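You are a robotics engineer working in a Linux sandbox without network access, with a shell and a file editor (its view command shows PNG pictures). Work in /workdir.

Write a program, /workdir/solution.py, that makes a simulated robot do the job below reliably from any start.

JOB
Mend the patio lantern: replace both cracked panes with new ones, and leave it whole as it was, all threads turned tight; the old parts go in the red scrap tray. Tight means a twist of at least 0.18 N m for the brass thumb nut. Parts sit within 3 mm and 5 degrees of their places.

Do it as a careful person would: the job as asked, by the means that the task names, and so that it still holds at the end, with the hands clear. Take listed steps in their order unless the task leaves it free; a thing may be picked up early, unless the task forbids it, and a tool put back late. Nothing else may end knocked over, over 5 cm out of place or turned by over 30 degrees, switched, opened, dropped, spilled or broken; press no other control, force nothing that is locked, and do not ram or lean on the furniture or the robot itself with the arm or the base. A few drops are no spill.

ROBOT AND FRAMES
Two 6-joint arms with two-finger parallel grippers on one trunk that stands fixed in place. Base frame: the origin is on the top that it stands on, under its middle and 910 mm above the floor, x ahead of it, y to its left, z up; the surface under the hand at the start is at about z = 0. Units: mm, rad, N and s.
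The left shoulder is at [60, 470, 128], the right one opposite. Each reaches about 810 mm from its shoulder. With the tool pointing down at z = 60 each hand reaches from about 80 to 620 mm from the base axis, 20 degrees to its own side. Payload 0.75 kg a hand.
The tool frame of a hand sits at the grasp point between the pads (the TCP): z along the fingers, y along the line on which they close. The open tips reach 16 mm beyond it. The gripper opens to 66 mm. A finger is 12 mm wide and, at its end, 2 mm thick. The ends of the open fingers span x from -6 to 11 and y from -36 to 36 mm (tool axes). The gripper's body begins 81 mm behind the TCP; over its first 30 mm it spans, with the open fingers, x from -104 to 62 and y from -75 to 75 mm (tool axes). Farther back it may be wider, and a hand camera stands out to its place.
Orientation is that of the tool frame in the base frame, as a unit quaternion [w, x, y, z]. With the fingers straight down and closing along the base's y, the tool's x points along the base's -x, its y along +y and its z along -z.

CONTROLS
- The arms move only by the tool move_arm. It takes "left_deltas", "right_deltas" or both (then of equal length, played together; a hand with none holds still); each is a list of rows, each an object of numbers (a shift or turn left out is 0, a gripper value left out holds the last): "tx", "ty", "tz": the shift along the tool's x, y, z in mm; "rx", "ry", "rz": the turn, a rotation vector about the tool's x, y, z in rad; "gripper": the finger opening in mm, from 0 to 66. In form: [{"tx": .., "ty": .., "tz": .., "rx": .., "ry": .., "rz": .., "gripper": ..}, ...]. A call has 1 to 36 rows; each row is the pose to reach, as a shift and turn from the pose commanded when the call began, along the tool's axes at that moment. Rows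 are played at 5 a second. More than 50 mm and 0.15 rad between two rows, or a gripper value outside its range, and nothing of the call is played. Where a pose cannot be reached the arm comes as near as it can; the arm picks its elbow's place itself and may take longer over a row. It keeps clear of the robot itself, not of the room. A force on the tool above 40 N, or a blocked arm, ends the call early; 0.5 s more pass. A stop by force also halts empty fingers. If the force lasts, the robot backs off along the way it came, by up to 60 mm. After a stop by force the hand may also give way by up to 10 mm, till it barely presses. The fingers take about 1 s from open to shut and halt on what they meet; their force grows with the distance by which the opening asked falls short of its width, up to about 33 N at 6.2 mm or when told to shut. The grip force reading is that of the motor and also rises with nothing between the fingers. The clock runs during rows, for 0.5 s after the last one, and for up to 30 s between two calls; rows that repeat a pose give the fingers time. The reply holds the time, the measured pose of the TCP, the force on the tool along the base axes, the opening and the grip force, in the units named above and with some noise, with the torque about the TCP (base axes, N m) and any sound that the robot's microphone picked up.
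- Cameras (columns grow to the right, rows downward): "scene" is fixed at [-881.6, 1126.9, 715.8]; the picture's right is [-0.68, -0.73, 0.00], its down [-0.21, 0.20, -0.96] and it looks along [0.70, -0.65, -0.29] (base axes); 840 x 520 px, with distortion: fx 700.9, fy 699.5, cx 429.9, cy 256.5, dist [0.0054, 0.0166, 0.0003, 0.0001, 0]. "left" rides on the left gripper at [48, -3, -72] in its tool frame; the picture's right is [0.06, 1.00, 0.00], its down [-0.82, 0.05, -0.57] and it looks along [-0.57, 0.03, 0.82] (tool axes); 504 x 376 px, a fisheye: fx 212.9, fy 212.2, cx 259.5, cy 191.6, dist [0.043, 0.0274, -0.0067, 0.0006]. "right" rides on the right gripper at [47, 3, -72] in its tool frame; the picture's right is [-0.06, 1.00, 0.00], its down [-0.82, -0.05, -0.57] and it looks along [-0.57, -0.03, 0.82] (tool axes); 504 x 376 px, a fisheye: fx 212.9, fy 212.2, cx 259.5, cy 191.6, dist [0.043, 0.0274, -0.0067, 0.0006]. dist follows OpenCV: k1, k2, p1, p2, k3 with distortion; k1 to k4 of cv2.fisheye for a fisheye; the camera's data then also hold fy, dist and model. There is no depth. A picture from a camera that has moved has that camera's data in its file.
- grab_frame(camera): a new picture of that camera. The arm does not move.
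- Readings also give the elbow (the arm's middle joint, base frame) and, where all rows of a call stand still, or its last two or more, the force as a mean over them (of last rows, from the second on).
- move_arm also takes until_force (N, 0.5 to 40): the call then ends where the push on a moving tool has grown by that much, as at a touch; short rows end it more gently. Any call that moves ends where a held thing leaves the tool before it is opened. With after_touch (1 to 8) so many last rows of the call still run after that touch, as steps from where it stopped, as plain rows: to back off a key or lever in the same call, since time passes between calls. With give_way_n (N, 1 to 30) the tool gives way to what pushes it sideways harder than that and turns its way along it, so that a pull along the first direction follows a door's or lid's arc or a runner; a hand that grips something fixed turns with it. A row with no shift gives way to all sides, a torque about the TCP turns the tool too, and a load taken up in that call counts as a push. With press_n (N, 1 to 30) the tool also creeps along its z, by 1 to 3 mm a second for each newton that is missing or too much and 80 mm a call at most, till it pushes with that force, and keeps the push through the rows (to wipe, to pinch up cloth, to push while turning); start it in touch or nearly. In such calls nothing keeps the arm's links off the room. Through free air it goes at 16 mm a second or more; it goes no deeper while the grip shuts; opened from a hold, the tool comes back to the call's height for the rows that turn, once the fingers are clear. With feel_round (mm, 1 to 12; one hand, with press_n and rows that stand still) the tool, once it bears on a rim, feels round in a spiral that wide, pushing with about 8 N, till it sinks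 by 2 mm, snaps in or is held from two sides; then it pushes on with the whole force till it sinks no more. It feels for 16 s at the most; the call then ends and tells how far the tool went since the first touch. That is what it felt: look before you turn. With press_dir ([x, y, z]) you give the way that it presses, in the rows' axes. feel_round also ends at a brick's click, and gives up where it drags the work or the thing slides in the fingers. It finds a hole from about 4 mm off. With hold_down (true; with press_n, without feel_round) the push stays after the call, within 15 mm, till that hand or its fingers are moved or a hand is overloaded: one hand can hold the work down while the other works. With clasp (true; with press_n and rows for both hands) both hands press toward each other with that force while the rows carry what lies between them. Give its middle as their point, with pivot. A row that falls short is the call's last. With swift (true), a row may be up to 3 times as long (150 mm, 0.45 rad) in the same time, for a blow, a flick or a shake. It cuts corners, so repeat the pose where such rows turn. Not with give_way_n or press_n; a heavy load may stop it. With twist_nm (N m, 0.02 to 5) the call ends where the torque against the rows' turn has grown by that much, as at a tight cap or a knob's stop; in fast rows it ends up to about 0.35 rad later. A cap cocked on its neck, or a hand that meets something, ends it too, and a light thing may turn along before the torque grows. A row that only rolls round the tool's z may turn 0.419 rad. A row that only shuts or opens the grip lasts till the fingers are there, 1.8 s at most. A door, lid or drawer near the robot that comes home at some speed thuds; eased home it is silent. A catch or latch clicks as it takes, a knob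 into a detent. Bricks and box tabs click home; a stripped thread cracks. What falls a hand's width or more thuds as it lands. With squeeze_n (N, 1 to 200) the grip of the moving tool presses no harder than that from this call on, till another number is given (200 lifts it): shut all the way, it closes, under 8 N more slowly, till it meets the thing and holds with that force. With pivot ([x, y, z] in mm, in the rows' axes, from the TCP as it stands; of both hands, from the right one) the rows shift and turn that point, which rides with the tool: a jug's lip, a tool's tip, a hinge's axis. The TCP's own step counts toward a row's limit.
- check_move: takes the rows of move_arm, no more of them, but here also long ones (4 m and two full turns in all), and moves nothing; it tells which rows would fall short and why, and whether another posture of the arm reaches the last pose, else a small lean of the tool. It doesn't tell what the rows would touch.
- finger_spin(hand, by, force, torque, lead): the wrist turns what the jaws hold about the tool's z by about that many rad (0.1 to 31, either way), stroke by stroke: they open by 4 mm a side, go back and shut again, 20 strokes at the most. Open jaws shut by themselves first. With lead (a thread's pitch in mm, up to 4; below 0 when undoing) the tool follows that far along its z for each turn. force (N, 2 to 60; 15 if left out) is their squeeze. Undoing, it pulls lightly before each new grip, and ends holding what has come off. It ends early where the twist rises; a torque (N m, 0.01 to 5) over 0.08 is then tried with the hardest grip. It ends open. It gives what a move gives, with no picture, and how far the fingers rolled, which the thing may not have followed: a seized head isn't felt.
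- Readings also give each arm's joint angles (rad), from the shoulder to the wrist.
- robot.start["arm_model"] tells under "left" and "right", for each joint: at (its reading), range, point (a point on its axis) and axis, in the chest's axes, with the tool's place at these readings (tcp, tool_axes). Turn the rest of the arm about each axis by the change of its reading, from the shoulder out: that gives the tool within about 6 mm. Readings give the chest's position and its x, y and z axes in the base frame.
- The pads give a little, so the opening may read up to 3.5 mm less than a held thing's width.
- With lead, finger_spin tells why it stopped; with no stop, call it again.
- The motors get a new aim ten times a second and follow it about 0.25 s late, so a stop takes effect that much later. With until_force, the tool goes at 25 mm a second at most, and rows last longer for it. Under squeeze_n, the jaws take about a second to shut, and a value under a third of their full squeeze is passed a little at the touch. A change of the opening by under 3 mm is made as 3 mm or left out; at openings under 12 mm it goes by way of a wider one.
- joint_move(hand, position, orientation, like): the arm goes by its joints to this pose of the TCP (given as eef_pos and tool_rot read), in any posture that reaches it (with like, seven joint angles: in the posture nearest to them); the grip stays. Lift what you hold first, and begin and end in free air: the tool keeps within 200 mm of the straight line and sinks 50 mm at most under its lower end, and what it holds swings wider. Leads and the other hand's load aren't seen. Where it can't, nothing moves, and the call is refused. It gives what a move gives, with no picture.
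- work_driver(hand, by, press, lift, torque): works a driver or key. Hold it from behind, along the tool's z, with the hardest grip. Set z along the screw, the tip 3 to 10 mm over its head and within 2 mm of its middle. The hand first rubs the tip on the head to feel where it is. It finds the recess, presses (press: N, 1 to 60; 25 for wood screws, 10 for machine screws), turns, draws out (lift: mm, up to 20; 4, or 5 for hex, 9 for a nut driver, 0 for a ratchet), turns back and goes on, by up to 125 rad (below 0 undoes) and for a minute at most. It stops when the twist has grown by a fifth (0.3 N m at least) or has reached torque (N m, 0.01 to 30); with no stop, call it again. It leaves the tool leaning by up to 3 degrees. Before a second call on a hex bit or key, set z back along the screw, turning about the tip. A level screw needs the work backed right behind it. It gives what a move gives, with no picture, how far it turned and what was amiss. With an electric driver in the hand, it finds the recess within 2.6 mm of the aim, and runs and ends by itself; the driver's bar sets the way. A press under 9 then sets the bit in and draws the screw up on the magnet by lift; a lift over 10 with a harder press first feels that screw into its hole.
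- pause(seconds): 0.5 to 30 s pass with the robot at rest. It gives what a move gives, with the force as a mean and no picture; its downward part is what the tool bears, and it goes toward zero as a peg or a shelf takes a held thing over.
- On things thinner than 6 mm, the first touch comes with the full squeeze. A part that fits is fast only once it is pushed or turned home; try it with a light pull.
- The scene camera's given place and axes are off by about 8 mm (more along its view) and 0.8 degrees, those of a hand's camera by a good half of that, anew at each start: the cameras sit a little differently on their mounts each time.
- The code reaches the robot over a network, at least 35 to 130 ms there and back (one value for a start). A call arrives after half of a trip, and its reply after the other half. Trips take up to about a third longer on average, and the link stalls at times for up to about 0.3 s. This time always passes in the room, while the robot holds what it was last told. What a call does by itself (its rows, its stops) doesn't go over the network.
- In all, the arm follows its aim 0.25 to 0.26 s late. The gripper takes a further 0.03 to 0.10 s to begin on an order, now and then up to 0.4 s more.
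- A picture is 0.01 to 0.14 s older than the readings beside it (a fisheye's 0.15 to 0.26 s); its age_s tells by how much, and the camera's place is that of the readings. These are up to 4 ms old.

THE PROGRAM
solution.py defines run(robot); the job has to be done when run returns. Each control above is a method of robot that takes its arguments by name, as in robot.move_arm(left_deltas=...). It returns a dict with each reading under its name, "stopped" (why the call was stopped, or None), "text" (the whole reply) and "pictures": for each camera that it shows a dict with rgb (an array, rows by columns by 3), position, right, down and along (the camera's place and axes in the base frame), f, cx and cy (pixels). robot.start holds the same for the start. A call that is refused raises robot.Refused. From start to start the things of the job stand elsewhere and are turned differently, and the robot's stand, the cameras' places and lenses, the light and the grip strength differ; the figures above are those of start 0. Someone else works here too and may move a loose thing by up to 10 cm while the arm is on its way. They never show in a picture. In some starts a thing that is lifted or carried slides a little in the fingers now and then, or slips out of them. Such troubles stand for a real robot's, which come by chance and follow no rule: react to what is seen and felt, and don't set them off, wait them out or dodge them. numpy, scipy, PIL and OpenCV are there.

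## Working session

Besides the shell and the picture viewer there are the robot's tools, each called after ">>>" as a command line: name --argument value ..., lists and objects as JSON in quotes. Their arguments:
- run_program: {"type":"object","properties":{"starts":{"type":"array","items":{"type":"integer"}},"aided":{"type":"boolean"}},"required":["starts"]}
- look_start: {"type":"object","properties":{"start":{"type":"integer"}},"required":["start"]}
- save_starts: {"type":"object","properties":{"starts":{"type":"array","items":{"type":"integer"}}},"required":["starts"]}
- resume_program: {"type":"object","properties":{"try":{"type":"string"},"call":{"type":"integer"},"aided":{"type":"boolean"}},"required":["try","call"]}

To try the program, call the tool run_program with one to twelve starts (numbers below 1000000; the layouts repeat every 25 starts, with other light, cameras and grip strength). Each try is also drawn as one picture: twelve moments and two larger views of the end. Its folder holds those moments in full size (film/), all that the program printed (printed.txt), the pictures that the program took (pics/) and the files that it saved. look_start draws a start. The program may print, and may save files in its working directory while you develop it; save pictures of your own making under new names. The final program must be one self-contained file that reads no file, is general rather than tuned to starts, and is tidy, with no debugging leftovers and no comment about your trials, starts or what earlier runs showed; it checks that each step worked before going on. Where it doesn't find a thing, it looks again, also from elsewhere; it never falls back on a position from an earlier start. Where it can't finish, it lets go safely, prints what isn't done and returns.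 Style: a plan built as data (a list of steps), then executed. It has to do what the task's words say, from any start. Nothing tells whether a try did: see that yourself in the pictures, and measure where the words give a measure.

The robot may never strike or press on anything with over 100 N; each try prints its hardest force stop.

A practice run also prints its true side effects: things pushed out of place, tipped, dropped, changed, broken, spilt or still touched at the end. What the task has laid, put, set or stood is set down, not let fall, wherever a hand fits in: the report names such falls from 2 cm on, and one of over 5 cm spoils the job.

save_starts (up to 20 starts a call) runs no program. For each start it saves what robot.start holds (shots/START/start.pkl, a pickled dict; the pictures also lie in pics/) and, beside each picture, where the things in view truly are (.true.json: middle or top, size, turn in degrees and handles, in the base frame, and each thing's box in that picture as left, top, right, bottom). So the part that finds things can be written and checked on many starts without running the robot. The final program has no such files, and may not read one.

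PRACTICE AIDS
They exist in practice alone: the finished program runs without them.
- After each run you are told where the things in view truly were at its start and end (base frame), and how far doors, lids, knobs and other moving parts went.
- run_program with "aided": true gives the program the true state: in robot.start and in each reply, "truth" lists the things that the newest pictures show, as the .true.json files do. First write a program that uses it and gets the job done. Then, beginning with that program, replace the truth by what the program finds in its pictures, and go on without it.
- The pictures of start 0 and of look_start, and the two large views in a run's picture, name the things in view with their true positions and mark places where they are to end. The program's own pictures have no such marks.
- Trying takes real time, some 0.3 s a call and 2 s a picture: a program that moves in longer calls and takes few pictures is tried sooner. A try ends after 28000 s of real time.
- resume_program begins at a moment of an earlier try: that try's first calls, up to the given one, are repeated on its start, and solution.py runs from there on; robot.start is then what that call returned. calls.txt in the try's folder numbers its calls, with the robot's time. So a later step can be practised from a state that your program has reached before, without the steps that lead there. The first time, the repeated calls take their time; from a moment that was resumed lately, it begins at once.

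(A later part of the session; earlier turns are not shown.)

```bash
cd /workdir; wc -l src/*.py dev/wrap.py; cat src/a_geometry.py src/b_vision.py src/c_models.py
```

```text
  148 src/a_geometry.py
  290 src/b_vision.py
  101 src/c_models.py
  215 src/d_arm.py
  148 src/e_world.py
  247 src/f_finding.py
  147 src/g_handling.py
  138 src/h_walking.py
  191 src/i_parts.py
  232 src/j_panes.py
   28 src/k_plan.py
   25 src/l_run.py
   79 dev/wrap.py
 1989 total
"""Mend the patio lantern: open it, swap the two cracked panes, close it and tighten its nuts."""
from collections import namedtuple
from itertools import chain, product

import cv2
import numpy as np
from scipy import ndimage
from scipy.spatial.transform import Rotation

# ---------------------------------------------------------------- geometry

X, Y, Z = np.eye(3)
DEG = np.pi / 180


def unit(v):
    v = np.asarray(v, float)
    return v / np.maximum(np.linalg.norm(v, axis=-1, keepdims=True), 1e-12)


def wrap(angle, period=2 * np.pi):
    return (angle + period / 2) % period - period / 2


def pose(at=(0, 0, 0), turn=(0, 0, 0)):
    """A 4 x 4 pose from a position and a rotation vector or matrix."""
    turn = np.asarray(turn, float)
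    T = np.eye(4)
    T[:3, :3] = turn if turn.ndim == 2 else cv2.Rodrigues(turn)[0]
    T[:3, 3] = at
    return T


def shift(x=0.0, y=0.0, z=0.0):
    return pose((x, y, z))


def about(axis, angle):
    return pose(turn=np.asarray(axis) * angle)


def around(point, axis, angle):
    """A turn about an axis through a point."""
    return pose(point) @ about(axis, angle) @ pose(-np.asarray(point))


def inv(T):
    return pose(-T[:3, :3].T @ T[:3, 3], T[:3, :3].T)


def carry(T, points):
    return np.asarray(points, float) @ T[:3, :3].T + T[:3, 3]


def rotvec(T):
    return Rotation.from_matrix(T[:3, :3]).as_rotvec()


def twist(T):
    return np.r_[T[:3, 3], rotvec(T)]


def untwist(v):
    return pose(v[:3], v[3:])


def yaw_of(T):
    return np.arctan2(T[1, 0] - T[0, 1], T[0, 0] + T[1, 1])


def tilt_of(T):
    return np.arccos(np.clip(T[2, 2], -1, 1))


def flat(x, y, z, yaw):
    return pose((x, y, z), Z * yaw)


def levelled(T, focus):
    """The upright pose that keeps one point of a body where it is."""
    turn = about(Z, yaw_of(T))
    return pose(carry(T, focus) - carry(turn, focus)) @ turn


def apart(A, B, point=(0, 0, 0)):
    return np.linalg.norm(carry(A, point) - carry(B, point))


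DOWN = about(Y, np.pi)

# -------------------------------------------------------------- kinematics

SIDE = {"left": -1, "right": 1}
UPPER_ARM, ELBOW_OFFSET, FOREARM, HAND = 305.9, 0.196, 300.0, 200.0


def shoulder(side):
    return np.array([60.0, -470.0 * SIDE[side], 128.0])


def links(side, q):
    """The frames after each joint; the last one is the tool."""
    frames = [pose(shoulder(side), Z * q[0])]
    frames.append(frames[-1] @ about(Y, q[1]))
    elbow = UPPER_ARM * np.array([np.sin(ELBOW_OFFSET), 0, np.cos(ELBOW_OFFSET)])
    frames.append(frames[-1] @ pose(elbow, Y * q[2]))
    frames.append(frames[-1] @ about(Z, q[3]))
    frames.append(frames[-1] @ pose(Z * FOREARM, Y * q[4]))
    frames.append(frames[-1] @ pose(Z * HAND, Z * q[5]))
    return frames


def forward(side, q):
    return links(side, q)[-1]


def screws(side, q, point):
    """For each joint, how a point of the hand shifts and turns with it."""
    frames = np.array(links(side, q))
    axes = frames[np.arange(6), :3, [2, 1, 1, 2, 1, 2]]
    return np.c_[np.cross(axes, point - frames[:, :3, 3]), axes]


def backward(side, T):
    """Joint angles for a tool pose (elbow up, wrist bent down), or None out of reach."""
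    wrist = T[:3, 3] - HAND * T[:3, 2] - shoulder(side)
    span = np.linalg.norm(wrist)
    bend = (span ** 2 - UPPER_ARM ** 2 - FOREARM ** 2) / (2 * UPPER_ARM * FOREARM)
    if abs(bend) >= 1:
        return None
    bend = np.arccos(bend)
    waist = np.arctan2(wrist[1], wrist[0])
    upper = (np.arctan2(np.hypot(*wrist[:2]), wrist[2])
             - np.arctan2(FOREARM * np.sin(bend), UPPER_ARM + FOREARM * np.cos(bend)))
    R = (about(Z, waist) @ about(Y, upper + bend))[:3, :3].T @ T[:3, :3]
    return np.array([waist, upper - ELBOW_OFFSET, bend + ELBOW_OFFSET, np.arctan2(R[1, 2], R[0, 2]),
                     np.arccos(np.clip(R[2, 2], -1, 1)), np.arctan2(R[2, 1], -R[2, 0])])


def read_joints(side, reply):
    q = np.delete(np.array(reply[side + "_joint angles"], float), 2)
    return q * [SIDE[side], 1, 1, SIDE[side], 1, SIDE[side]]


def read_pose(side, reply):
    w, x, y, z = reply[side + "_tool_rot"]
    return pose(reply[side + "_eef_pos"], Rotation.from_quat([x, y, z, w]).as_matrix())


# ------------------------------------------------------------------ pictures

class View:
    """One picture with its lens model, white-balanced on the table top."""

    def __init__(self, picture):
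        rgb = picture["rgb"].astype(np.float32)
        total = rgb.sum(axis=2)
        grey = (np.ptp(rgb, axis=2) < 0.12 * total) & (total > np.percentile(total, 60))
        white = np.median(rgb[grey], axis=0) if grey.sum() > 500 else np.full(3, 180.0)
        self.rgb = rgb / white.astype(np.float32)
        self.size = np.array(rgb.shape[1::-1])
        self.focal = np.array([picture["f"], picture.get("fy", picture["f"])])
        self.centre = np.array([picture["cx"], picture["cy"]])
        self.dist = np.array(picture["dist"], float)
        self.fisheye = picture["model"] == "fisheye"
        axes = np.c_[picture["right"], picture["down"], picture["along"]]
        self.pose = pose(picture["position"], Rotation.from_matrix(axes).as_matrix())

    def _radius(self, angle):
        k = self.dist
        if self.fisheye:
            s = angle ** 2
            return angle * (1 + s * (k[0] + s * (k[1] + s * (k[2] + s * k[3]))))
        t = np.tan(np.minimum(angle, 1.2))
        return t * (1 + t ** 2 * (k[0] + t ** 2 * k[1]))

    def project(self, points):
        across = np.maximum(np.hypot(points[..., 0], points[..., 1]), 1e-9)
        scale = self._radius(np.arctan2(across, points[..., 2])) / across
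        return self.centre + self.focal * points[..., :2] * scale[..., None]

    def rays(self, pixels):
        offset = (np.asarray(pixels, float) - self.centre) / self.focal
        angles = np.linspace(0, 1.6 if self.fisheye else 1.2, 1500)
        angle = np.interp(np.linalg.norm(offset, axis=-1), self._radius(angles), angles)[..., None]
        return np.concatenate([unit(offset) * np.sin(angle), np.cos(angle)], axis=-1)

    def inside(self, pixels, margin=2):
        ok = np.all((pixels >= margin) & (pixels <= self.size - 1 - margin), axis=-1)
        if self.fisheye:
            ok &= np.linalg.norm(pixels - self.centre, axis=-1) < 250 - margin
        return ok

    def colours(self, pixels):
        where = [pixels[..., 1], pixels[..., 0]]
        return np.stack([ndimage.map_coordinates(self.rgb[..., c], where, order=1, mode="nearest")
                         for c in range(3)], axis=-1)


def ramp(value, low, high):
    return np.clip((value - low) / (high - low), 0, 1)


def likeness(material, rgb):
    """How much a white-balanced colour looks like a material, from 0 to 1."""
    total = rgb.sum(axis=-1) + 0.08
    r, g, b = np.moveaxis(rgb, -1, 0) / total
    if material == "blue":
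        return ramp(b - r, 0.04, 0.26)
    if material == "glass":
        return ramp(b - r, 0.01, 0.09)
    if material == "brass":
        return ramp(np.minimum(r, 1.2 * g) - b, 0.08, 0.30)
    if material == "copper":
        return ramp(r - b, 0.08, 0.30) * ramp(g - b, -0.02, 0.04)
    if material == "wood":
        return ramp(r - b, 0.10, 0.26) * ramp(g - b, 0.03, 0.09)
    if material == "wax":
        return ramp(r - b, -0.12, 0.02)
    if material == "hole":
        return -0.6 * np.log(rgb[..., 1] + 0.05)
    if material == "red":
        return ramp(r - g, 0.15, 0.45) * ramp(g - b, 0.10, 0.05)
    return ramp(total, 1.2, 0.7) * ramp(np.ptp(rgb, axis=-1), 0.20, 0.10)


# -------------------------------------------------------------- solid models

class Box:
    def __init__(self, material, low, high, bevel=0.0, traced=True):
        self.material, self.bevel, self.traced = material, bevel, traced
        self.low, self.high = np.array(low, float), np.array(high, float)

    def hit(self, eye, rays):
        rays = np.where(np.abs(rays) < 1e-9, 1e-9, rays)
        a, b = (self.low - eye) / rays, (self.high - eye) / rays
        near, far = np.minimum(a, b).max(axis=-1), np.maximum(a, b).min(axis=-1)
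        return np.where((near < far) & (near > 0), near, np.inf)

    def outline(self, eye, step):
        """Points on the silhouette, their tangents and a direction that leads outward."""
        ends = (self.low + self.bevel, self.high - self.bevel)
        for along in range(3):
            i, j = (along + 1) % 3, (along + 2) % 3
            for si in (0, 1):
                for sj in (0, 1):
                    corner, out = np.zeros(3), np.zeros(3)
                    corner[i], corner[j] = ends[si][i], ends[sj][j]
                    out[i], out[j] = 2 * si - 1, 2 * sj - 1
                    facing = (eye - corner) * out
                    if facing[i] * facing[j] > 0:
                        continue
                    first, last = ends[0][along], ends[1][along]
                    count = int((last - first) / step)
                    points = np.tile(corner, (count, 1))
                    points[:, along] = first + (np.arange(count) + 0.5) * (last - first) / max(count, 1)
                    yield points, np.eye(3)[along], out, self.bevel


class Drum:
    def __init__(self, material, at, radius, bottom, top, traced=True):
        self.material, self.radius, self.traced = material, radius, traced
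        self.centre, self.bottom, self.top = at * (1.0, 1.0, 0.0), at[2] + bottom, at[2] + top

    def hit(self, eye, rays):
        eye = eye - self.centre
        a = np.maximum((rays[..., :2] ** 2).sum(axis=-1), 1e-12)
        b = rays[..., :2] @ eye[:2]
        room = b ** 2 - a * (eye[:2] @ eye[:2] - self.radius ** 2)
        root = np.sqrt(np.maximum(room, 0))
        rise = np.where(np.abs(rays[..., 2]) < 1e-9, 1e-9, rays[..., 2])
        c, d = (self.bottom - eye[2]) / rise, (self.top - eye[2]) / rise
        near = np.maximum((-b - root) / a, np.minimum(c, d))
        far = np.minimum((-b + root) / a, np.maximum(c, d))
        return np.where((room > 0) & (near < far) & (near > 0), near, np.inf)

    def outline(self, eye, step):
        angles = np.linspace(0, 2 * np.pi, max(int(2 * np.pi * self.radius / step), 12), endpoint=False)
        out = np.c_[np.cos(angles), np.sin(angles), np.zeros(len(angles))]
        rim = self.centre + self.radius * out
        for height, up in ((self.top, 1), (self.bottom, -1)):
            keep = np.sum((eye - rim) * out, axis=1) * (eye[2] - height) * up < 0
            yield rim[keep] + Z * height, np.cross(Z, out[keep]), out[keep] + Z * up, 0.0
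        if np.hypot(*(eye - self.centre)[:2]) > 1.5 * self.radius:
            heights = np.arange(self.bottom + step / 2, self.top, step)
            for sign in (-1, 1):
                yield self.centre + np.outer(heights, Z), Z, sign * np.cross(Z, eye - self.centre), self.radius


def cast(bodies, rays):
    """Distance to, and material of, the first solid along camera rays; bodies are (pose in camera, solids)."""
    depth = np.full(rays.shape[:-1], np.inf)
    material = np.full(rays.shape[:-1], "", dtype="U6")
    for T, solids in bodies:
        eye, local = inv(T)[:3, 3], rays @ T[:3, :3]
        for solid in solids:
            distance = solid.hit(eye, local)
            nearer = distance < depth
            depth[nearer], material[nearer] = distance[nearer], solid.material
    return depth, material


class Edges:
    """Points of a model's edges, with the pixels where they are expected or were found."""

    def __init__(self, view, T, points, tangents, outward, materials):
        self.view, self.points, self.materials = view, points, np.asarray(materials)
        self.pixels = view.project(carry(T, points))
        across = unit(view.project(carry(T, points + 0.2 * tangents)) - self.pixels)[:, ::-1] * [1, -1]
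        away = view.project(carry(T, points + 0.2 * outward)) - self.pixels
        self.normals = across * np.sign(np.sum(across * away, axis=1))[:, None]
        self.keep(view.inside(self.pixels, 4) & (carry(T, points)[:, 2] > 0))

    def keep(self, chosen):
        for name in ("points", "materials", "pixels", "normals"):
            setattr(self, name, getattr(self, name)[chosen])
        return self

    def measure(self, reach):
        """Find each edge in the picture within reach pixels; keeps those that were found."""
        steps = np.arange(-reach - 3, reach + 3.1, 0.5)
        where = self.pixels[:, None] + steps[:, None] * self.normals[:, None]
        profile = self.view.colours(where)
        like = np.zeros(profile.shape[:2])
        for material in set(self.materials):
            mine = self.materials == material
            like[mine] = likeness(material, profile[mine])
        bright = ~np.isin(self.materials, ("black", "hole"))
        blocked = ~self.view.inside(where) | ((likeness("black", profile) > 0.5) & bright[:, None])
        drop = like[:, 3:-9] - like[:, 9:-3]
        drop[blocked[:, :-12] | blocked[:, 12:] | blocked[:, 9:-3] | blocked[:, 3:-9]] = 0
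        best = np.argmax(drop * np.exp(-0.5 * (steps[6:-6] / (reach + 1)) ** 2), axis=1)
        rows = np.arange(len(best))
        offset = steps[6:-6][best] if len(best) else np.zeros(0)
        for _ in range(2):
            near = offset[:, None] + np.arange(-2, 2.1, 0.5)
            strip = self.view.colours(self.pixels[:, None] + near[..., None] * self.normals[:, None])
            contrast = strip[:, 0] - strip[:, -1]
            share = np.sum((strip - strip[:, -1:]) * contrast[:, None], axis=2)
            share /= np.sum(contrast ** 2, axis=1)[:, None] + 1e-6
            offset = offset + np.clip(0.5 * (share.sum(axis=1) - 0.5) - 2, -1.5, 1.5)
        self.wanted = self.materials[~blocked[:, len(steps) // 2 - 6:len(steps) // 2 + 7].any(axis=1)]
        self.pixels = self.pixels + offset[:, None] * self.normals
        return self.keep(drop[rows, best] > 0.35)

    def misfit(self, T):
        return np.sum((self.view.project(carry(T, self.points)) - self.pixels) * self.normals, axis=1)


def outline(view, T, solids, others=(), spacing=3.0):
    """The visible edges of a body where it stands out against another material."""
    eye = inv(T)[:3, 3]
    points, tangents, outward, materials = [], [], [], []
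    for solid in (s for s in solids if s.traced):
        middle = (solid.low + solid.high) / 2 if isinstance(solid, Box) else solid.centre + Z * solid.top
        step = spacing * np.linalg.norm(middle - eye) / view.focal[0]
        for p, tangent, out, radius in solid.outline(eye, step):
            tangent = np.broadcast_to(tangent, p.shape)
            normal = unit(np.cross(tangent, p - eye))
            normal *= np.sign(np.sum(normal * out, axis=-1))[:, None]
            points.append(p + radius * normal)
            tangents.append(tangent)
            outward.append(normal)
            materials += [solid.material] * len(p)
    edges = Edges(view, T, *(np.concatenate(a) for a in (points, tangents, outward)), materials)
    probes = edges.pixels[:, None] + np.array([-1.2, 1.5, 3.0])[:, None] * edges.normals[:, None]
    depth, found = cast([(T, solids), *others], view.rays(probes))
    distance = np.linalg.norm(carry(T, edges.points), axis=1)
    return edges.keep((found[:, 0] == edges.materials) & np.all(found[:, 1:] != edges.materials[:, None], axis=1)
                      & (depth.min(axis=1) > distance - 12) & (depth[:, 1] > distance - 5))


def robust_solve(misfit, x, spread, scale, noise, rounds=4):
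    """Gauss-Newton with Cauchy weights; x is held near zero with the given spread."""
    for _ in range(rounds):
        error = misfit(x)
        steps = 1e-3 * spread
        J = np.stack([(misfit(x + h * e) - error) / h for h, e in zip(steps, np.eye(len(x)))], axis=1)
        weight = 1 / (1 + (error / scale) ** 2) / noise ** 2
        information = J.T @ (weight[:, None] * J) + np.diag(spread ** -2.0)
        x = x - np.linalg.solve(information, J.T @ (weight * error) + x / spread ** 2)
    return x, information


Fit = namedtuple("Fit", "pose covariance quality count")


def fit(view, T, solids, spread, focus, others=(), reaches=(12, 6, 3, 2)):
    """Refine a body's pose in the camera frame by its edges; spread is the doubt about T at the focus."""
    def place(x):
        return T @ pose(focus) @ untwist(x) @ pose(-np.asarray(focus))

    x, spread = np.zeros(6), np.array(spread, float)
    for reach in reaches:
        edges = outline(view, place(x), solids, others).measure(reach)
        if len(edges.points) < 12:
            return Fit(T, np.diag(spread ** 2), 0.0, 0)
        x, information = robust_solve(lambda x: edges.misfit(place(x)), x, spread,
                                      max(reach / 5, 0.4), max(reach / 2, 1.0), 3)
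    good = edges.materials[np.abs(edges.misfit(place(x))) < 1.0]
    kinds, wanted = np.unique(edges.wanted, return_counts=True)
    shares = [min(np.sum(good == kind) / count, 1) for kind, count in zip(kinds, wanted)]
    quality = np.average(shares, weights=np.sqrt(wanted)) if len(kinds) and np.all(np.abs(x) < 4 * spread) else 0.0
    return Fit(place(x), np.linalg.inv(information), quality, len(good))


def search(view, seeds, solids, period, window):
    """Likely poses of an upright body near some seed poses, best first, by the contrast along its outline."""
    maps = {kind: cv2.GaussianBlur(likeness(kind, view.rgb), (0, 0), 1.5)
            for kind in {solid.material for solid in solids if solid.traced} - {"hole"}}
    dark = cv2.dilate((likeness("black", view.rgb) > 0.5).astype(np.uint8), np.ones((5, 5), np.uint8))
    moves = np.array([(x, y, 0) for x, y in product(np.linspace(-window, window, 15), repeat=2)])
    scored = []
    for seed, yaw in product(seeds, np.arange(0, period, 12 * DEG) if period else [0.0]):
        T = seed @ about(Z, yaw)
        edges = outline(view, inv(view.pose) @ T, solids, spacing=5)
        pixels = view.project(carry(inv(view.pose), carry(T, edges.points) + moves[:, None]))
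        probes = pixels + np.array([-3.5, 3.5])[:, None, None, None] * edges.normals
        column, row = np.moveaxis(np.clip(np.rint(probes), 0, view.size - 1).astype(int), -1, 0)
        seen = view.inside(probes).all(axis=0) & ~dark[row, column].any(axis=0)
        contrast = np.zeros(seen.shape)
        for kind, like in maps.items():
            inner, outer = like[row, column]
            contrast += (inner - outer) * seen * (edges.materials == kind)
        score = contrast.sum(axis=1) / (seen.sum(axis=1) + 12)
        scored.append((score.max(), pose(moves[score.argmax()]) @ T))
    return [T for score, T in sorted(scored, key=lambda entry: -entry[0]) if score > 0.15]


def blobs(view, material, height):
    """Where patches of a material lie, if they are at this height: position and width in mm."""
    mask = cv2.morphologyEx((likeness(material, view.rgb) > 0.5).astype(np.uint8), cv2.MORPH_OPEN, np.ones((3, 3)))
    _, _, stats, centres = cv2.connectedComponentsWithStats(mask)
    for area, centre in sorted(zip(stats[1:, 4], centres[1:]), key=lambda entry: -entry[0]):
        ray = view.pose[:3, :3] @ view.rays(centre)
        if ray[2] < -0.25:
            distance = (height - view.pose[2, 3]) / ray[2]
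            yield view.pose[:3, 3] + distance * ray, np.sqrt(area) * distance / view.focal[0]

# -------------------------------------------------------------------- models

STUD, STUD_TIP, POST_TOP = 52.5, 170.0, 143.0
PANE_HALF, PANE_HEIGHT, PANE_FLOOR = 46.5, 113.0, 28.0
SLOT_FLOOR, TRAY_FLOOR, NUT_TOP = 8.0, 4.0, 17.0
CORNERS = np.array([(1, 1), (-1, 1), (-1, -1), (1, -1)])

# Where each part belongs in the lantern; a pane's frame is at the middle of its lower edge, with x along it.
SEATS = {"frame": shift(z=143), "roof": shift(z=153),
         "first nut": shift(STUD, STUD, 157), "second nut": shift(-STUD, -STUD, 157)}
WINDOWS = [about(Z, k * np.pi / 2) @ shift(0, -50, PANE_FLOOR) for k in range(4)]
SLOTS = [shift(0, y, SLOT_FLOOR) for y in (-25, 25)]


def body_solids(at):
    solids = [Box("blue", at + (-70, -70, 0), at + (70, 70, 28), 2), Drum("wax", at, 21.05, 28, 73)]
    for x, y in CORNERS:
        post = at + (50 * x, 50 * y, 0)
        solids += [Box("blue", post + (-7, -7, 28), post + (7, 7, POST_TOP), traced=False),
                   Drum("brass", at + (STUD * x, STUD * y, 0), 2.92, POST_TOP, 168.7 if x == y else 149)]
    return solids


def frame_solids(at):
    bars = [((-64, -64), (64, -42)), ((-64, 42), (64, 64)), ((-64, -42), (-42, 42)), ((42, -42), (64, 42))]
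    return [Box("copper", at + (*low, 0), at + (*high, 10)) for low, high in bars]


def roof_solids(at):
    return [Box("blue", at + (-74, -74, 0), at + (74, 74, 4)), Drum("blue", at, 17, 4, 57, traced=False)]


def nut_solids(at):
    return [Drum("brass", at, 12.55, 16.7, 16.8), Drum("brass", at, 12.5, 5, 16.7, traced=False),
            Drum("hole", at, 3.2, 16.8, 16.9)]


def pane_solids(at):
    return [Box("glass", at + (-PANE_HALF, -1.5, 0), at + (PANE_HALF, 1.5, PANE_HEIGHT))]


def tray_solids(at):
    return [Box("red", at + (-120, -85, 0), at + (120, 85, 30))]


def block_solids(at):
    return [Box("wood", at + (-60, -55, 0), at + (60, 55, 34))]


# colour and height are those of the patch that gives a thing away; period is the turn that leaves it the same.
Kind = namedtuple("Kind", "solids colour height width period hull")
NUT = Kind(nut_solids, "brass", 12, 26, 0, [(13, 13, 0, 17)])
KINDS = {"lantern": Kind(body_solids, "blue", 110, 150, np.pi, [(70, 70, 0, 28), (57, 57, 28, 170)]),
         "frame": Kind(frame_solids, "copper", 8, 100, np.pi / 2, [(64, 64, 0, 10)]),
         "roof": Kind(roof_solids, "blue", 10, 148, np.pi / 2, [(74, 74, 0, 4), (42, 42, 4, 20), (17, 17, 20, 72)]),
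         "first nut": NUT, "second nut": NUT,
         "pane": Kind(pane_solids, "glass", 2, 100, np.pi, [(PANE_HALF, 1.5, 0, PANE_HEIGHT)]),
         "tray": Kind(tray_solids, "red", 18, 200, np.pi, [(120, 85, 0, 30)]),
         "block": Kind(block_solids, "wood", 25, 115, np.pi, [(60, 55, 0, 34), (47, 31, 34, 121)])}

# Grasps are poses of the tool in a part's frame; width is what the fingers read on it, weight is in N.
Part = namedtuple("Part", "grasps opening width weight")
QUARTERS = [about(Z, k * np.pi / 2) for k in range(4)]
NUT_PART = Part([flat(0, 0, 18.5, k * np.pi / 4) @ DOWN for k in range(8)], 38, 23.5, 0.6)
PANE_GRASP = shift(11.5, 0, 99) @ about(X, np.pi)
PARTS = {"roof": Part([turn @ flat(0, 0, 43, np.pi / 4) @ DOWN for turn in QUARTERS], 60, 32.0, 3.0),
         "frame": Part([turn @ flat(53, 0, 15.5, way * np.pi / 2) @ DOWN for turn in QUARTERS for way in (1, -1)],
                       40, 21.0, 2.0),
         "first nut": NUT_PART, "second nut": NUT_PART,
         "pane": Part([PANE_GRASP], 24, 1.8, 0.7)}

MOUNT = {"left": pose((47.5, -2.97, -71.55), (-0.4908, -0.4614, 1.4590)),
         "right": pose((47.4, 2.97, -71.40), (-0.4687, -0.4980, 1.5733))}
FINGER_LINES = [((8.68, 2.85, 12.29), (16.47, 19.69, -26.26), (1, 1, 0.3), 14),
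                ((6.51, 0.02, 14.45), (0.0, -0.06, 14.21), (0, -1, 1), 5),
                ((-2.64, 0.29, 10.99), (-19.16, 4.92, -34.98), (-1, -1, 0), 16)]


def finger_edges(view, T, opening):
    parts = []
    for first, last, out, count in FINGER_LINES:
        for mirror in np.array([[1, -1, 1], [1, 1, 1]]):
            points = (np.linspace(first, last, count) + Y * opening / 2) * mirror
            parts.append((points, np.tile(unit(points[-1] - points[0]), (count, 1)),
                          np.tile(unit(out) * mirror, (count, 1))))
    points, tangents, outward = (np.concatenate(a) for a in zip(*parts))
    return Edges(view, T, points, tangents, outward, ["black"] * len(points))


def fit_mount(side, views):
    """The camera's pose in the tool frame, from pictures of the fingers at several openings."""
    def tool_in_camera(x):
        return inv(MOUNT[side] @ untwist(x))

    x = np.zeros(6)
    for reach in (30, 20, 12, 6, 3, 2):
        found = [finger_edges(view, tool_in_camera(x), view.opening).measure(reach) for view in views]
        x, _ = robust_solve(lambda x: np.concatenate([edges.misfit(tool_in_camera(x)) for edges in found]), x,
                            np.array([5, 5, 5, 0.006, 0.006, 0.006]), max(reach / 5, 0.3), max(reach / 5, 0.6))
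    return inv(tool_in_camera(x))
```

```bash
cd /workdir; cat src/d_arm.py src/e_world.py
```

```text
# --------------------------------------------------------------- arm control

STIFFNESS = np.array([130.0, 400.0, 250.0, 65.0, 90.0, 8.0])
JOINT_LOW = np.array([-1.10, -1.2, 0.42, -2.0, 0.30, -2.90])
JOINT_HIGH = np.array([1.315, 1.15, 2.70, 2.0, 2.16, 2.90])
ROW_KEYS = ("tx", "ty", "tz", "rx", "ry", "rz")


class Trouble(Exception):
    """A step did not work out."""


class Slip(Trouble):
    """A held thing has left the fingers."""


def droop(q):
    """How far the soft joints sag under gravity, and the dead band that friction gives them."""
    upper, fore = np.sin(q[1] + ELBOW_OFFSET), np.sin(q[1] + q[2])
    sag = np.array([0, 0.0175 * upper + 0.014 * fore, 0.0066 * fore, 0, 0, 0])
    return sag, np.array([0.0021, 0.0084 * upper + 0.0156 * fore, 0.0087, 0.0032, 0.0047, 0.0024])


class Arm:
    """One arm. Poses are true ones: the readings corrected by the calibrated joint offsets."""

    def __init__(self, robot, side):
        self.robot, self.side, self.reply = robot, side, robot.start
        self.offsets, self.mount, self.bias = np.zeros(6), MOUNT[side], np.zeros(6)
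        self.load = None
        self.guess_command()

    def call(self, control, **arguments):
        self.reply = getattr(self.robot, control)(**arguments)
        if self.load and self.opening < max(PARTS[self.load.name].width - 6, 0.7):
            self.guess_command()
            raise Slip(f"the {self.load.name} has slipped out of the fingers")
        return self.reply

    def reading(self, name):
        return np.array(self.reply[f"{self.side}_{name}"], float)

    @property
    def joints(self):
        coarse = read_joints(self.side, self.reply)
        fine = backward(self.side, read_pose(self.side, self.reply))
        if fine is None or np.abs(wrap(fine - coarse)).max() > 0.012:
            return coarse
        return coarse + wrap(fine - coarse)

    @property
    def tool(self):
        return forward(self.side, self.joints + self.offsets)

    @property
    def opening(self):
        return float(self.reading("opening"))

    @property
    def bearing(self):
        """The upward force on the tool, taken from shoulder and elbow so that their friction shows little."""
        levers = screws(self.side, self.joints, links(self.side, self.joints)[4][:3, 3])[1:3, :3]
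        return levers[:, 2] @ levers @ self.reading("contact_force") / (levers[:, 2] @ levers[:, 2])

    def solve(self, T, margin=0.0):
        """The joint readings at a tool pose, or None where the arm can't take it."""
        q = backward(self.side, T)
        if q is None:
            return None
        q = q - self.offsets
        mirrored = q * [SIDE[self.side], 1, 1, 1, 1, 1]
        room = margin * np.array([1, 2, 5, 2, 1, 2])
        return q if np.all((mirrored > JOINT_LOW + room) & (mirrored < JOINT_HIGH - room)) else None

    def need(self, T):
        q = self.solve(T)
        if q is None:
            raise Trouble(f"the {self.side} arm can't reach {np.round(T[:3, 3])}")
        return q

    def raised(self, T, rise):
        """A pose above T, leaning toward the shoulder about its lowest point as far as the reach needs."""
        foot = carry(T, Z * (self.load.hang if self.load else 0.0))
        axis = unit(np.cross(Z, shoulder(self.side) - foot))
        poses = (shift(z=rise) @ around(foot, axis, lean) @ T for lean in np.arange(0, 0.9, 0.03))
        return next((P for P in poses if self.reaches(P)), None)

    def above(self, T, rise):
        P = self.raised(T, rise)
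        if P is None:
            raise Trouble(f"the {self.side} arm can't get above {np.round(T[:3, 3])}")
        return P

    def reaches(self, T):
        q = self.solve(T)
        return q is not None and q[2] > JOINT_LOW[2] + 0.08

    def guess_command(self):
        """Rows count from the commanded pose; after a stop it is only known roughly."""
        self.command = forward(self.side, self.joints - droop(self.joints)[0] - self.bias)
        self.aim, self.anchored = self.tool, False

    def anchor(self):
        """Command the present pose in absolute terms, so that the commanded pose is known again."""
        self.bias = np.zeros(6)
        T = forward(self.side, self.joints - droop(self.joints)[0])
        x, y, z, w = map(float, Rotation.from_matrix(T[:3, :3]).as_quat())
        self.call("joint_move", hand=self.side, position=T[:3, 3].tolist(), orientation=[w, x, y, z],
                  like=self.reading("joint angles").tolist())
        self.command, self.anchored = T, True

    def play(self, commands, gripper=None, **options):
        """Send joint-space commands as rows."""
        poses, last = [], self.command
        for T in (forward(self.side, q) for q in commands):
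            step = twist(inv(last) @ T)
            count = int(max(np.linalg.norm(step[:3]) / 48, np.linalg.norm(step[3:]) / 0.145)) + 1
            poses += [last @ untwist(step * (i + 1) / count) for i in range(count)]
            last = T
        while poses:
            rows = []
            for T in poses[:36]:
                step = twist(inv(self.command) @ T)
                if rows and np.linalg.norm(step[3:]) > 2.8:
                    break
                rows.append(dict(zip(ROW_KEYS, map(float, step))))
                if gripper is not None:
                    rows[-1]["gripper"] = float(gripper)
            reply = self.call("move_arm", **{self.side + "_deltas": rows}, **options)
            self.command, poses = poses[len(rows) - 1], poses[len(rows):]
            if reply["stopped"] or "out of reach" in reply["text"]:
                self.guess_command()
                raise Trouble(f"the {self.side} arm was stopped on its way")

    def follow(self, path, gripper=None, push=(0, 0, 0), lead=1.0, relax=True, start=None, **options):
        """Go through joint readings, leading each joint by its sag, its friction and the wanted push."""
        path = np.array(path)
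        moves = np.diff(np.vstack([self.joints if start is None else start, path]), axis=0)
        ways = np.clip(moves * len(path) / (0.15 * np.abs(moves).sum(axis=0) + 0.0015), -1, 1)
        commands, weight = [], PARTS[self.load.name].weight if self.load else 0.0
        for q, way, force in zip(path, ways, np.broadcast_to(push, (len(path), 3))):
            sag, friction = droop(q)
            levers = screws(self.side, q, forward(self.side, q)[:3, 3])[:, :3] / 1000
            rest = q - sag - self.bias + levers @ (force + Z * weight) / STIFFNESS
            commands.append(rest + lead * friction * way)
        if relax:
            commands += [commands[-1], commands[-1], rest]
        self.aim, self.bias = forward(self.side, path[-1] + self.offsets), 0.6 * self.bias
        self.play(commands, gripper, **options)

    def swing(self, last, gripper=None):
        """A free move to these joint readings."""
        if not self.anchored:
            self.anchor()
        first = self.joints
        points = [forward(self.side, q)[:3, 3] for q in np.linspace(first, last, 6)]
        way, turn = np.linalg.norm(np.diff(points, axis=0), axis=1).sum(), np.abs(last - first)
        count = int(max(way / 34, (turn[0] + turn[5]) / 0.13, turn.max() / 0.10)) + 2
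        share = np.arange(1, count + 1) / count
        share = 0.5 * share + 0.25 * (1 - np.cos(np.pi * share))
        self.follow(first + share[:, None] * (last - first), gripper)

    def straight(self, first, last, step):
        turn, way = rotvec(last @ inv(first)), last[:3, 3] - first[:3, 3]
        count = int(max(np.linalg.norm(way), 250 * np.linalg.norm(turn)) / step) + 1
        return [self.need(pose(first[:3, 3] + way * s, (pose(turn=turn * s) @ first)[:3, :3]))
                for s in np.arange(1, count + 1) / count]

    def line(self, T, step=12.0, **options):
        """A straight move of the tool; step is the way in mm per row."""
        self.follow(self.straight(self.tool, T, step), **options)

    def settle(self, T, tolerance=0.8, point=(0, 0, 0), tries=8):
        """Correct in free air until a point of the tool is at its place; returns the miss."""
        goal = self.need(T)
        for attempt in range(tries + 1):
            miss = np.linalg.norm((carry(self.tool, point) - carry(T, point)) * [1, 1, 0.5])
            if attempt == tries or (miss < tolerance and np.linalg.norm(rotvec(inv(T) @ self.tool)) < 0.012):
                return miss
            error = self.joints - goal
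            self.bias = self.bias + np.sign(error) * np.maximum(np.abs(error) - 0.002, 0) * (0.5 if attempt else 0.3)
            self.follow([goal])

    def jiggle(self, point, moves):
        """Shift a point of the tool by (x, y, yaw) moves with waist and wrist alone, so that the push stays."""
        base = backward(self.side, self.command)
        used = [0, 4, 5]
        gain = screws(self.side, self.joints + self.offsets, carry(self.tool, point))[used][:, [0, 1, 5]]
        turns = np.zeros((len(moves), 6))
        turns[:, used] = np.asarray(moves) @ np.linalg.inv(gain)
        ways = np.clip(np.diff(turns, axis=0, prepend=0 * turns[:1]) / 0.0003, -1, 1)
        self.play([*(base + turns + droop(base)[1] * ways), base + turns[-1]])

    def roll(self, angle, step=0.4, **options):
        """Turn the tool about its own axis."""
        count = int(abs(angle) / step) + 1
        rows = [{"rz": float(angle * min(i + 1, count) / count)} for i in range(count + 1)]
        self.call("move_arm", **{self.side + "_deltas": rows}, **options)
        self.command = self.command @ about(Z, angle)
        if self.reply["stopped"]:
            self.guess_command()
        return not self.reply["stopped"]

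    def grip(self, opening, squeeze=200):
        row = {"gripper": float(opening)}
        self.call("move_arm", **{self.side + "_deltas": [row, row]}, squeeze_n=squeeze)
        return self.opening

    def look(self):
        self.call("pause", seconds=0.5)
        view = View(self.robot.grab_frame(camera=self.side)["pictures"][self.side])
        view.arm, view.joints, view.opening, view.pose = self, self.joints, self.opening, self.tool @ self.mount
        view.load = self.load
        return view

# --------------------------------------------------------------------- world

FINGER_BALLS = np.array([(3, 1, 9, 5), (1, 4, -6, 9), (0, 8, -26, 16), (0, 14, -50, 24)], float)
HAND_BALLS = np.array([(x, y, -96, 15) for x in np.linspace(-89, 47, 5) for y in np.linspace(-60, 60, 5)]
                      + [(50, 0, -80, 24), (0, 0, -150, 50), (0, 0, -200, 45)])
FIXTURES = [(shift(-30, 0, 0), (45, 45, 0, 300)), (shift(10, 480, 0), (125, 115, 0, 90)),
            (shift(10, -480, 0), (125, 115, 0, 90)), (shift(745, 0, 0), (200, 900, 0, 280))]
TABLE = (np.eye(4), (2000, 2000, -50, 0))
UNSEEN = (np.eye(4), (2000, 2000, 0, 235))
WORK_AREA = np.array([(-20, -830), (570, 830)])

Load = namedtuple("Load", "name pose balls hang")
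Sighting = namedtuple("Sighting", "view name stay fit focus")


def as_load(name, T):
    """A thing in the hand, at pose T in the tool frame."""
    points = carry(T, [(x * half_x, y * half_y, z) for half_x, half_y, bottom, top in KINDS[name].hull
                       for x, y, z in product((-1, -0.5, 0, 0.5, 1), (-1, 0, 1), (bottom, (bottom + top) / 2, top))])
    return Load(name, T, np.c_[points, np.full(len(points), 2.0)], points[:, 2].max())


def box_gap(points, T, hull):
    """Signed distance of points from a box (half widths, bottom, top) at pose T."""
    half_x, half_y, bottom, top = hull
    out = np.abs(carry(inv(T), points) - (0, 0, (bottom + top) / 2)) - (half_x, half_y, (top - bottom) / 2)
    return np.linalg.norm(np.maximum(out, 0), axis=-1) + np.minimum(out.max(axis=-1), 0)


def arm_balls(arm, q, opening):
    """Balls (x, y, z, radius) that cover forearm, hand and load."""
    frames = links(arm.side, q + arm.offsets)
    finger = FINGER_BALLS + (0, opening / 2, 0, 0)
    local = np.vstack([finger, finger * (1, -1, 1, 1), HAND_BALLS] + ([arm.load.balls] if arm.load else []))
    forearm = np.linspace(frames[2][:3, 3], frames[4][:3, 3], 5)
    return np.vstack([np.c_[carry(frames[-1], local[:, :3]), local[:, 3]], np.c_[forearm, np.full(5, 40.0)]])


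class World:
    """The two arms and what is known about the things on the table."""

    def __init__(self, robot):
        self.robot = robot
        self.arms = [Arm(robot, side) for side in SIDE]
        self.poses = {}
        self.mounted = dict.fromkeys(SEATS, 0.0)
        self.stocked = {0, 1}
        self.cracked, self.empty = set(), set()
        self.sightings = []
        self.worker = self.home = None
        self.doubt = (25, 25, 20, 0.08, 0.08, 0.1)

    def other(self, arm):
        return self.arms[arm is self.arms[0]]

    def seat(self, name):
        """A mounted part's pose in the lantern: a nut that isn't run down stands higher."""
        return shift(z=self.mounted.get(name, 0.0)) @ SEATS[name]

    def solids(self, name):
        solids = KINDS[name].solids(np.zeros(3))
        if name == "lantern":
            if "roof" in self.mounted:
                solids = [solids[0], Box("blue", (-60, -60, 28), (60, 60, 153), traced=False)]
            else:
                corners = [carry(W, [(-43, -1.5, 0), (43, 1.5, PANE_HEIGHT)])
                           for k, W in enumerate(WINDOWS) if k not in self.empty]
                solids += [Box("glass", ends.min(axis=0), ends.max(axis=0), traced=False) for ends in corners]
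            for part in self.mounted:
                if part != "frame" or "roof" not in self.mounted:
                    solids += KINDS[part].solids(self.seat(part)[:3, 3])
        if name == "block":
            solids += [Box("glass", SLOTS[k][:3, 3] + (-PANE_HALF, -4, 26), SLOTS[k][:3, 3] + (PANE_HALF, 4, 113),
                           traced=False) for k in self.stocked]
        return solids

    def others(self, view, *names):
        """The bodies that may hide a thing in a view."""
        bodies = [(name, inv(view.pose) @ T) for name, T in self.poses.items()]
        if view.load:
            bodies.append((view.load.name, inv(view.arm.mount) @ view.load.pose))
        return [(T, self.solids(name)) for name, T in bodies if name not in names]

    def obstacles(self, skip=()):
        boxes = [TABLE, *FIXTURES] + ([] if {"lantern", "block", "tray"} <= set(self.poses) else [UNSEEN])
        placed = dict(self.poses)
        if "lantern" in placed:
            placed.update({part: placed["lantern"] @ self.seat(part) for part in self.mounted})
        return boxes + [(T, hull) for name, T in placed.items() if name not in skip for hull in KINDS[name].hull]

    def gaps(self, arm, postures, opening=None, obstacles=None):
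        """How much room the arm has in each posture."""
        balls = np.array([arm_balls(arm, q, arm.opening if opening is None else opening) for q in postures])
        centres = balls[..., :3]
        gaps = [box_gap(centres, T, hull) for T, hull in obstacles or self.obstacles()]
        other = self.other(arm)
        theirs = arm_balls(other, other.joints, other.opening)
        gaps.append((np.linalg.norm(centres[:, :, None] - theirs[:, :3], axis=-1) - theirs[:, 3]).min(axis=-1))
        return (np.min(gaps, axis=0) - balls[..., 3]).min(axis=1)

    def handiest(self, arm, options, opening, obstacles, cost=lambda poses: 0.0, room=4.0):
        """Of several series of tool poses, the index of the most convenient one that the arm can go through."""
        ranked = []
        for index, poses in enumerate(options):
            postures = [arm.solve(T, 0.008) for T in poses]
            if all(q is not None for q in postures) and np.ptp(postures, axis=0).max() < 2.5:
                effort = 0.1 * np.linalg.norm(postures[0] - arm.joints) + 0.3 * np.abs(postures[0][3:] - (0, 1.5, 0)).max()
                ranked.append((cost(poses) + effort, index, postures))
        return next((index for _, index, postures in sorted(ranked)
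                     if self.gaps(arm, postures, opening, obstacles).min() > room), None)

    def routes(self, arm, T):
        last = arm.need(T)
        yield [last]
        for rise in (45, 100, 170):
            up, over = (None if P is None else arm.need(P) for P in (arm.raised(arm.tool, rise), arm.raised(T, rise)))
            for route in ([up, last], [over, last], [up, over, last]):
                if all(q is not None for q in route):
                    yield route
            hubs = [np.array([q[0], -0.15, 1.25, 0.0, 2.04, q[5]]) for q in (arm.joints, last)]
            yield [q for q in (up, *hubs, over, last) if q is not None]

    def travel(self, arm, T, gripper=None):
        """Take the hand to a pose by the first route that keeps clear of everything."""
        opening = max(arm.opening, gripper or 0)
        best = None
        for route in self.routes(arm, T):
            stops = [arm.joints, *route]
            postures = np.vstack([np.linspace(a, b, 14) for a, b in zip(stops, stops[1:])])
            gaps = self.gaps(arm, postures, opening)
            points = np.array([forward(arm.side, q)[:3, 3] for q in postures])
            wanted = np.min([np.full(len(gaps), 25.0)] + [gaps[end] + 0.25 * np.linalg.norm(points - points[end], axis=1)
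                                                          for end in (0, -1)], axis=0)
            spare = (gaps - wanted).min()
            if best is None or spare > best[0]:
                best = spare, route
            if spare > -3:
                break
        if best[0] < -20:
            raise Trouble(f"the {arm.side} arm has no free way to {np.round(T[:3, 3])}")
        for q in best[1]:
            arm.swing(q, gripper)

    def rest(self, arm):
        """Draw an arm back to its own side."""
        if abs(arm.tool[1, 3]) < 400 or arm.tool[2, 3] < 300:
            self.travel(arm, pose(shoulder(arm.side) + (250, 0, 210)) @ DOWN)
```

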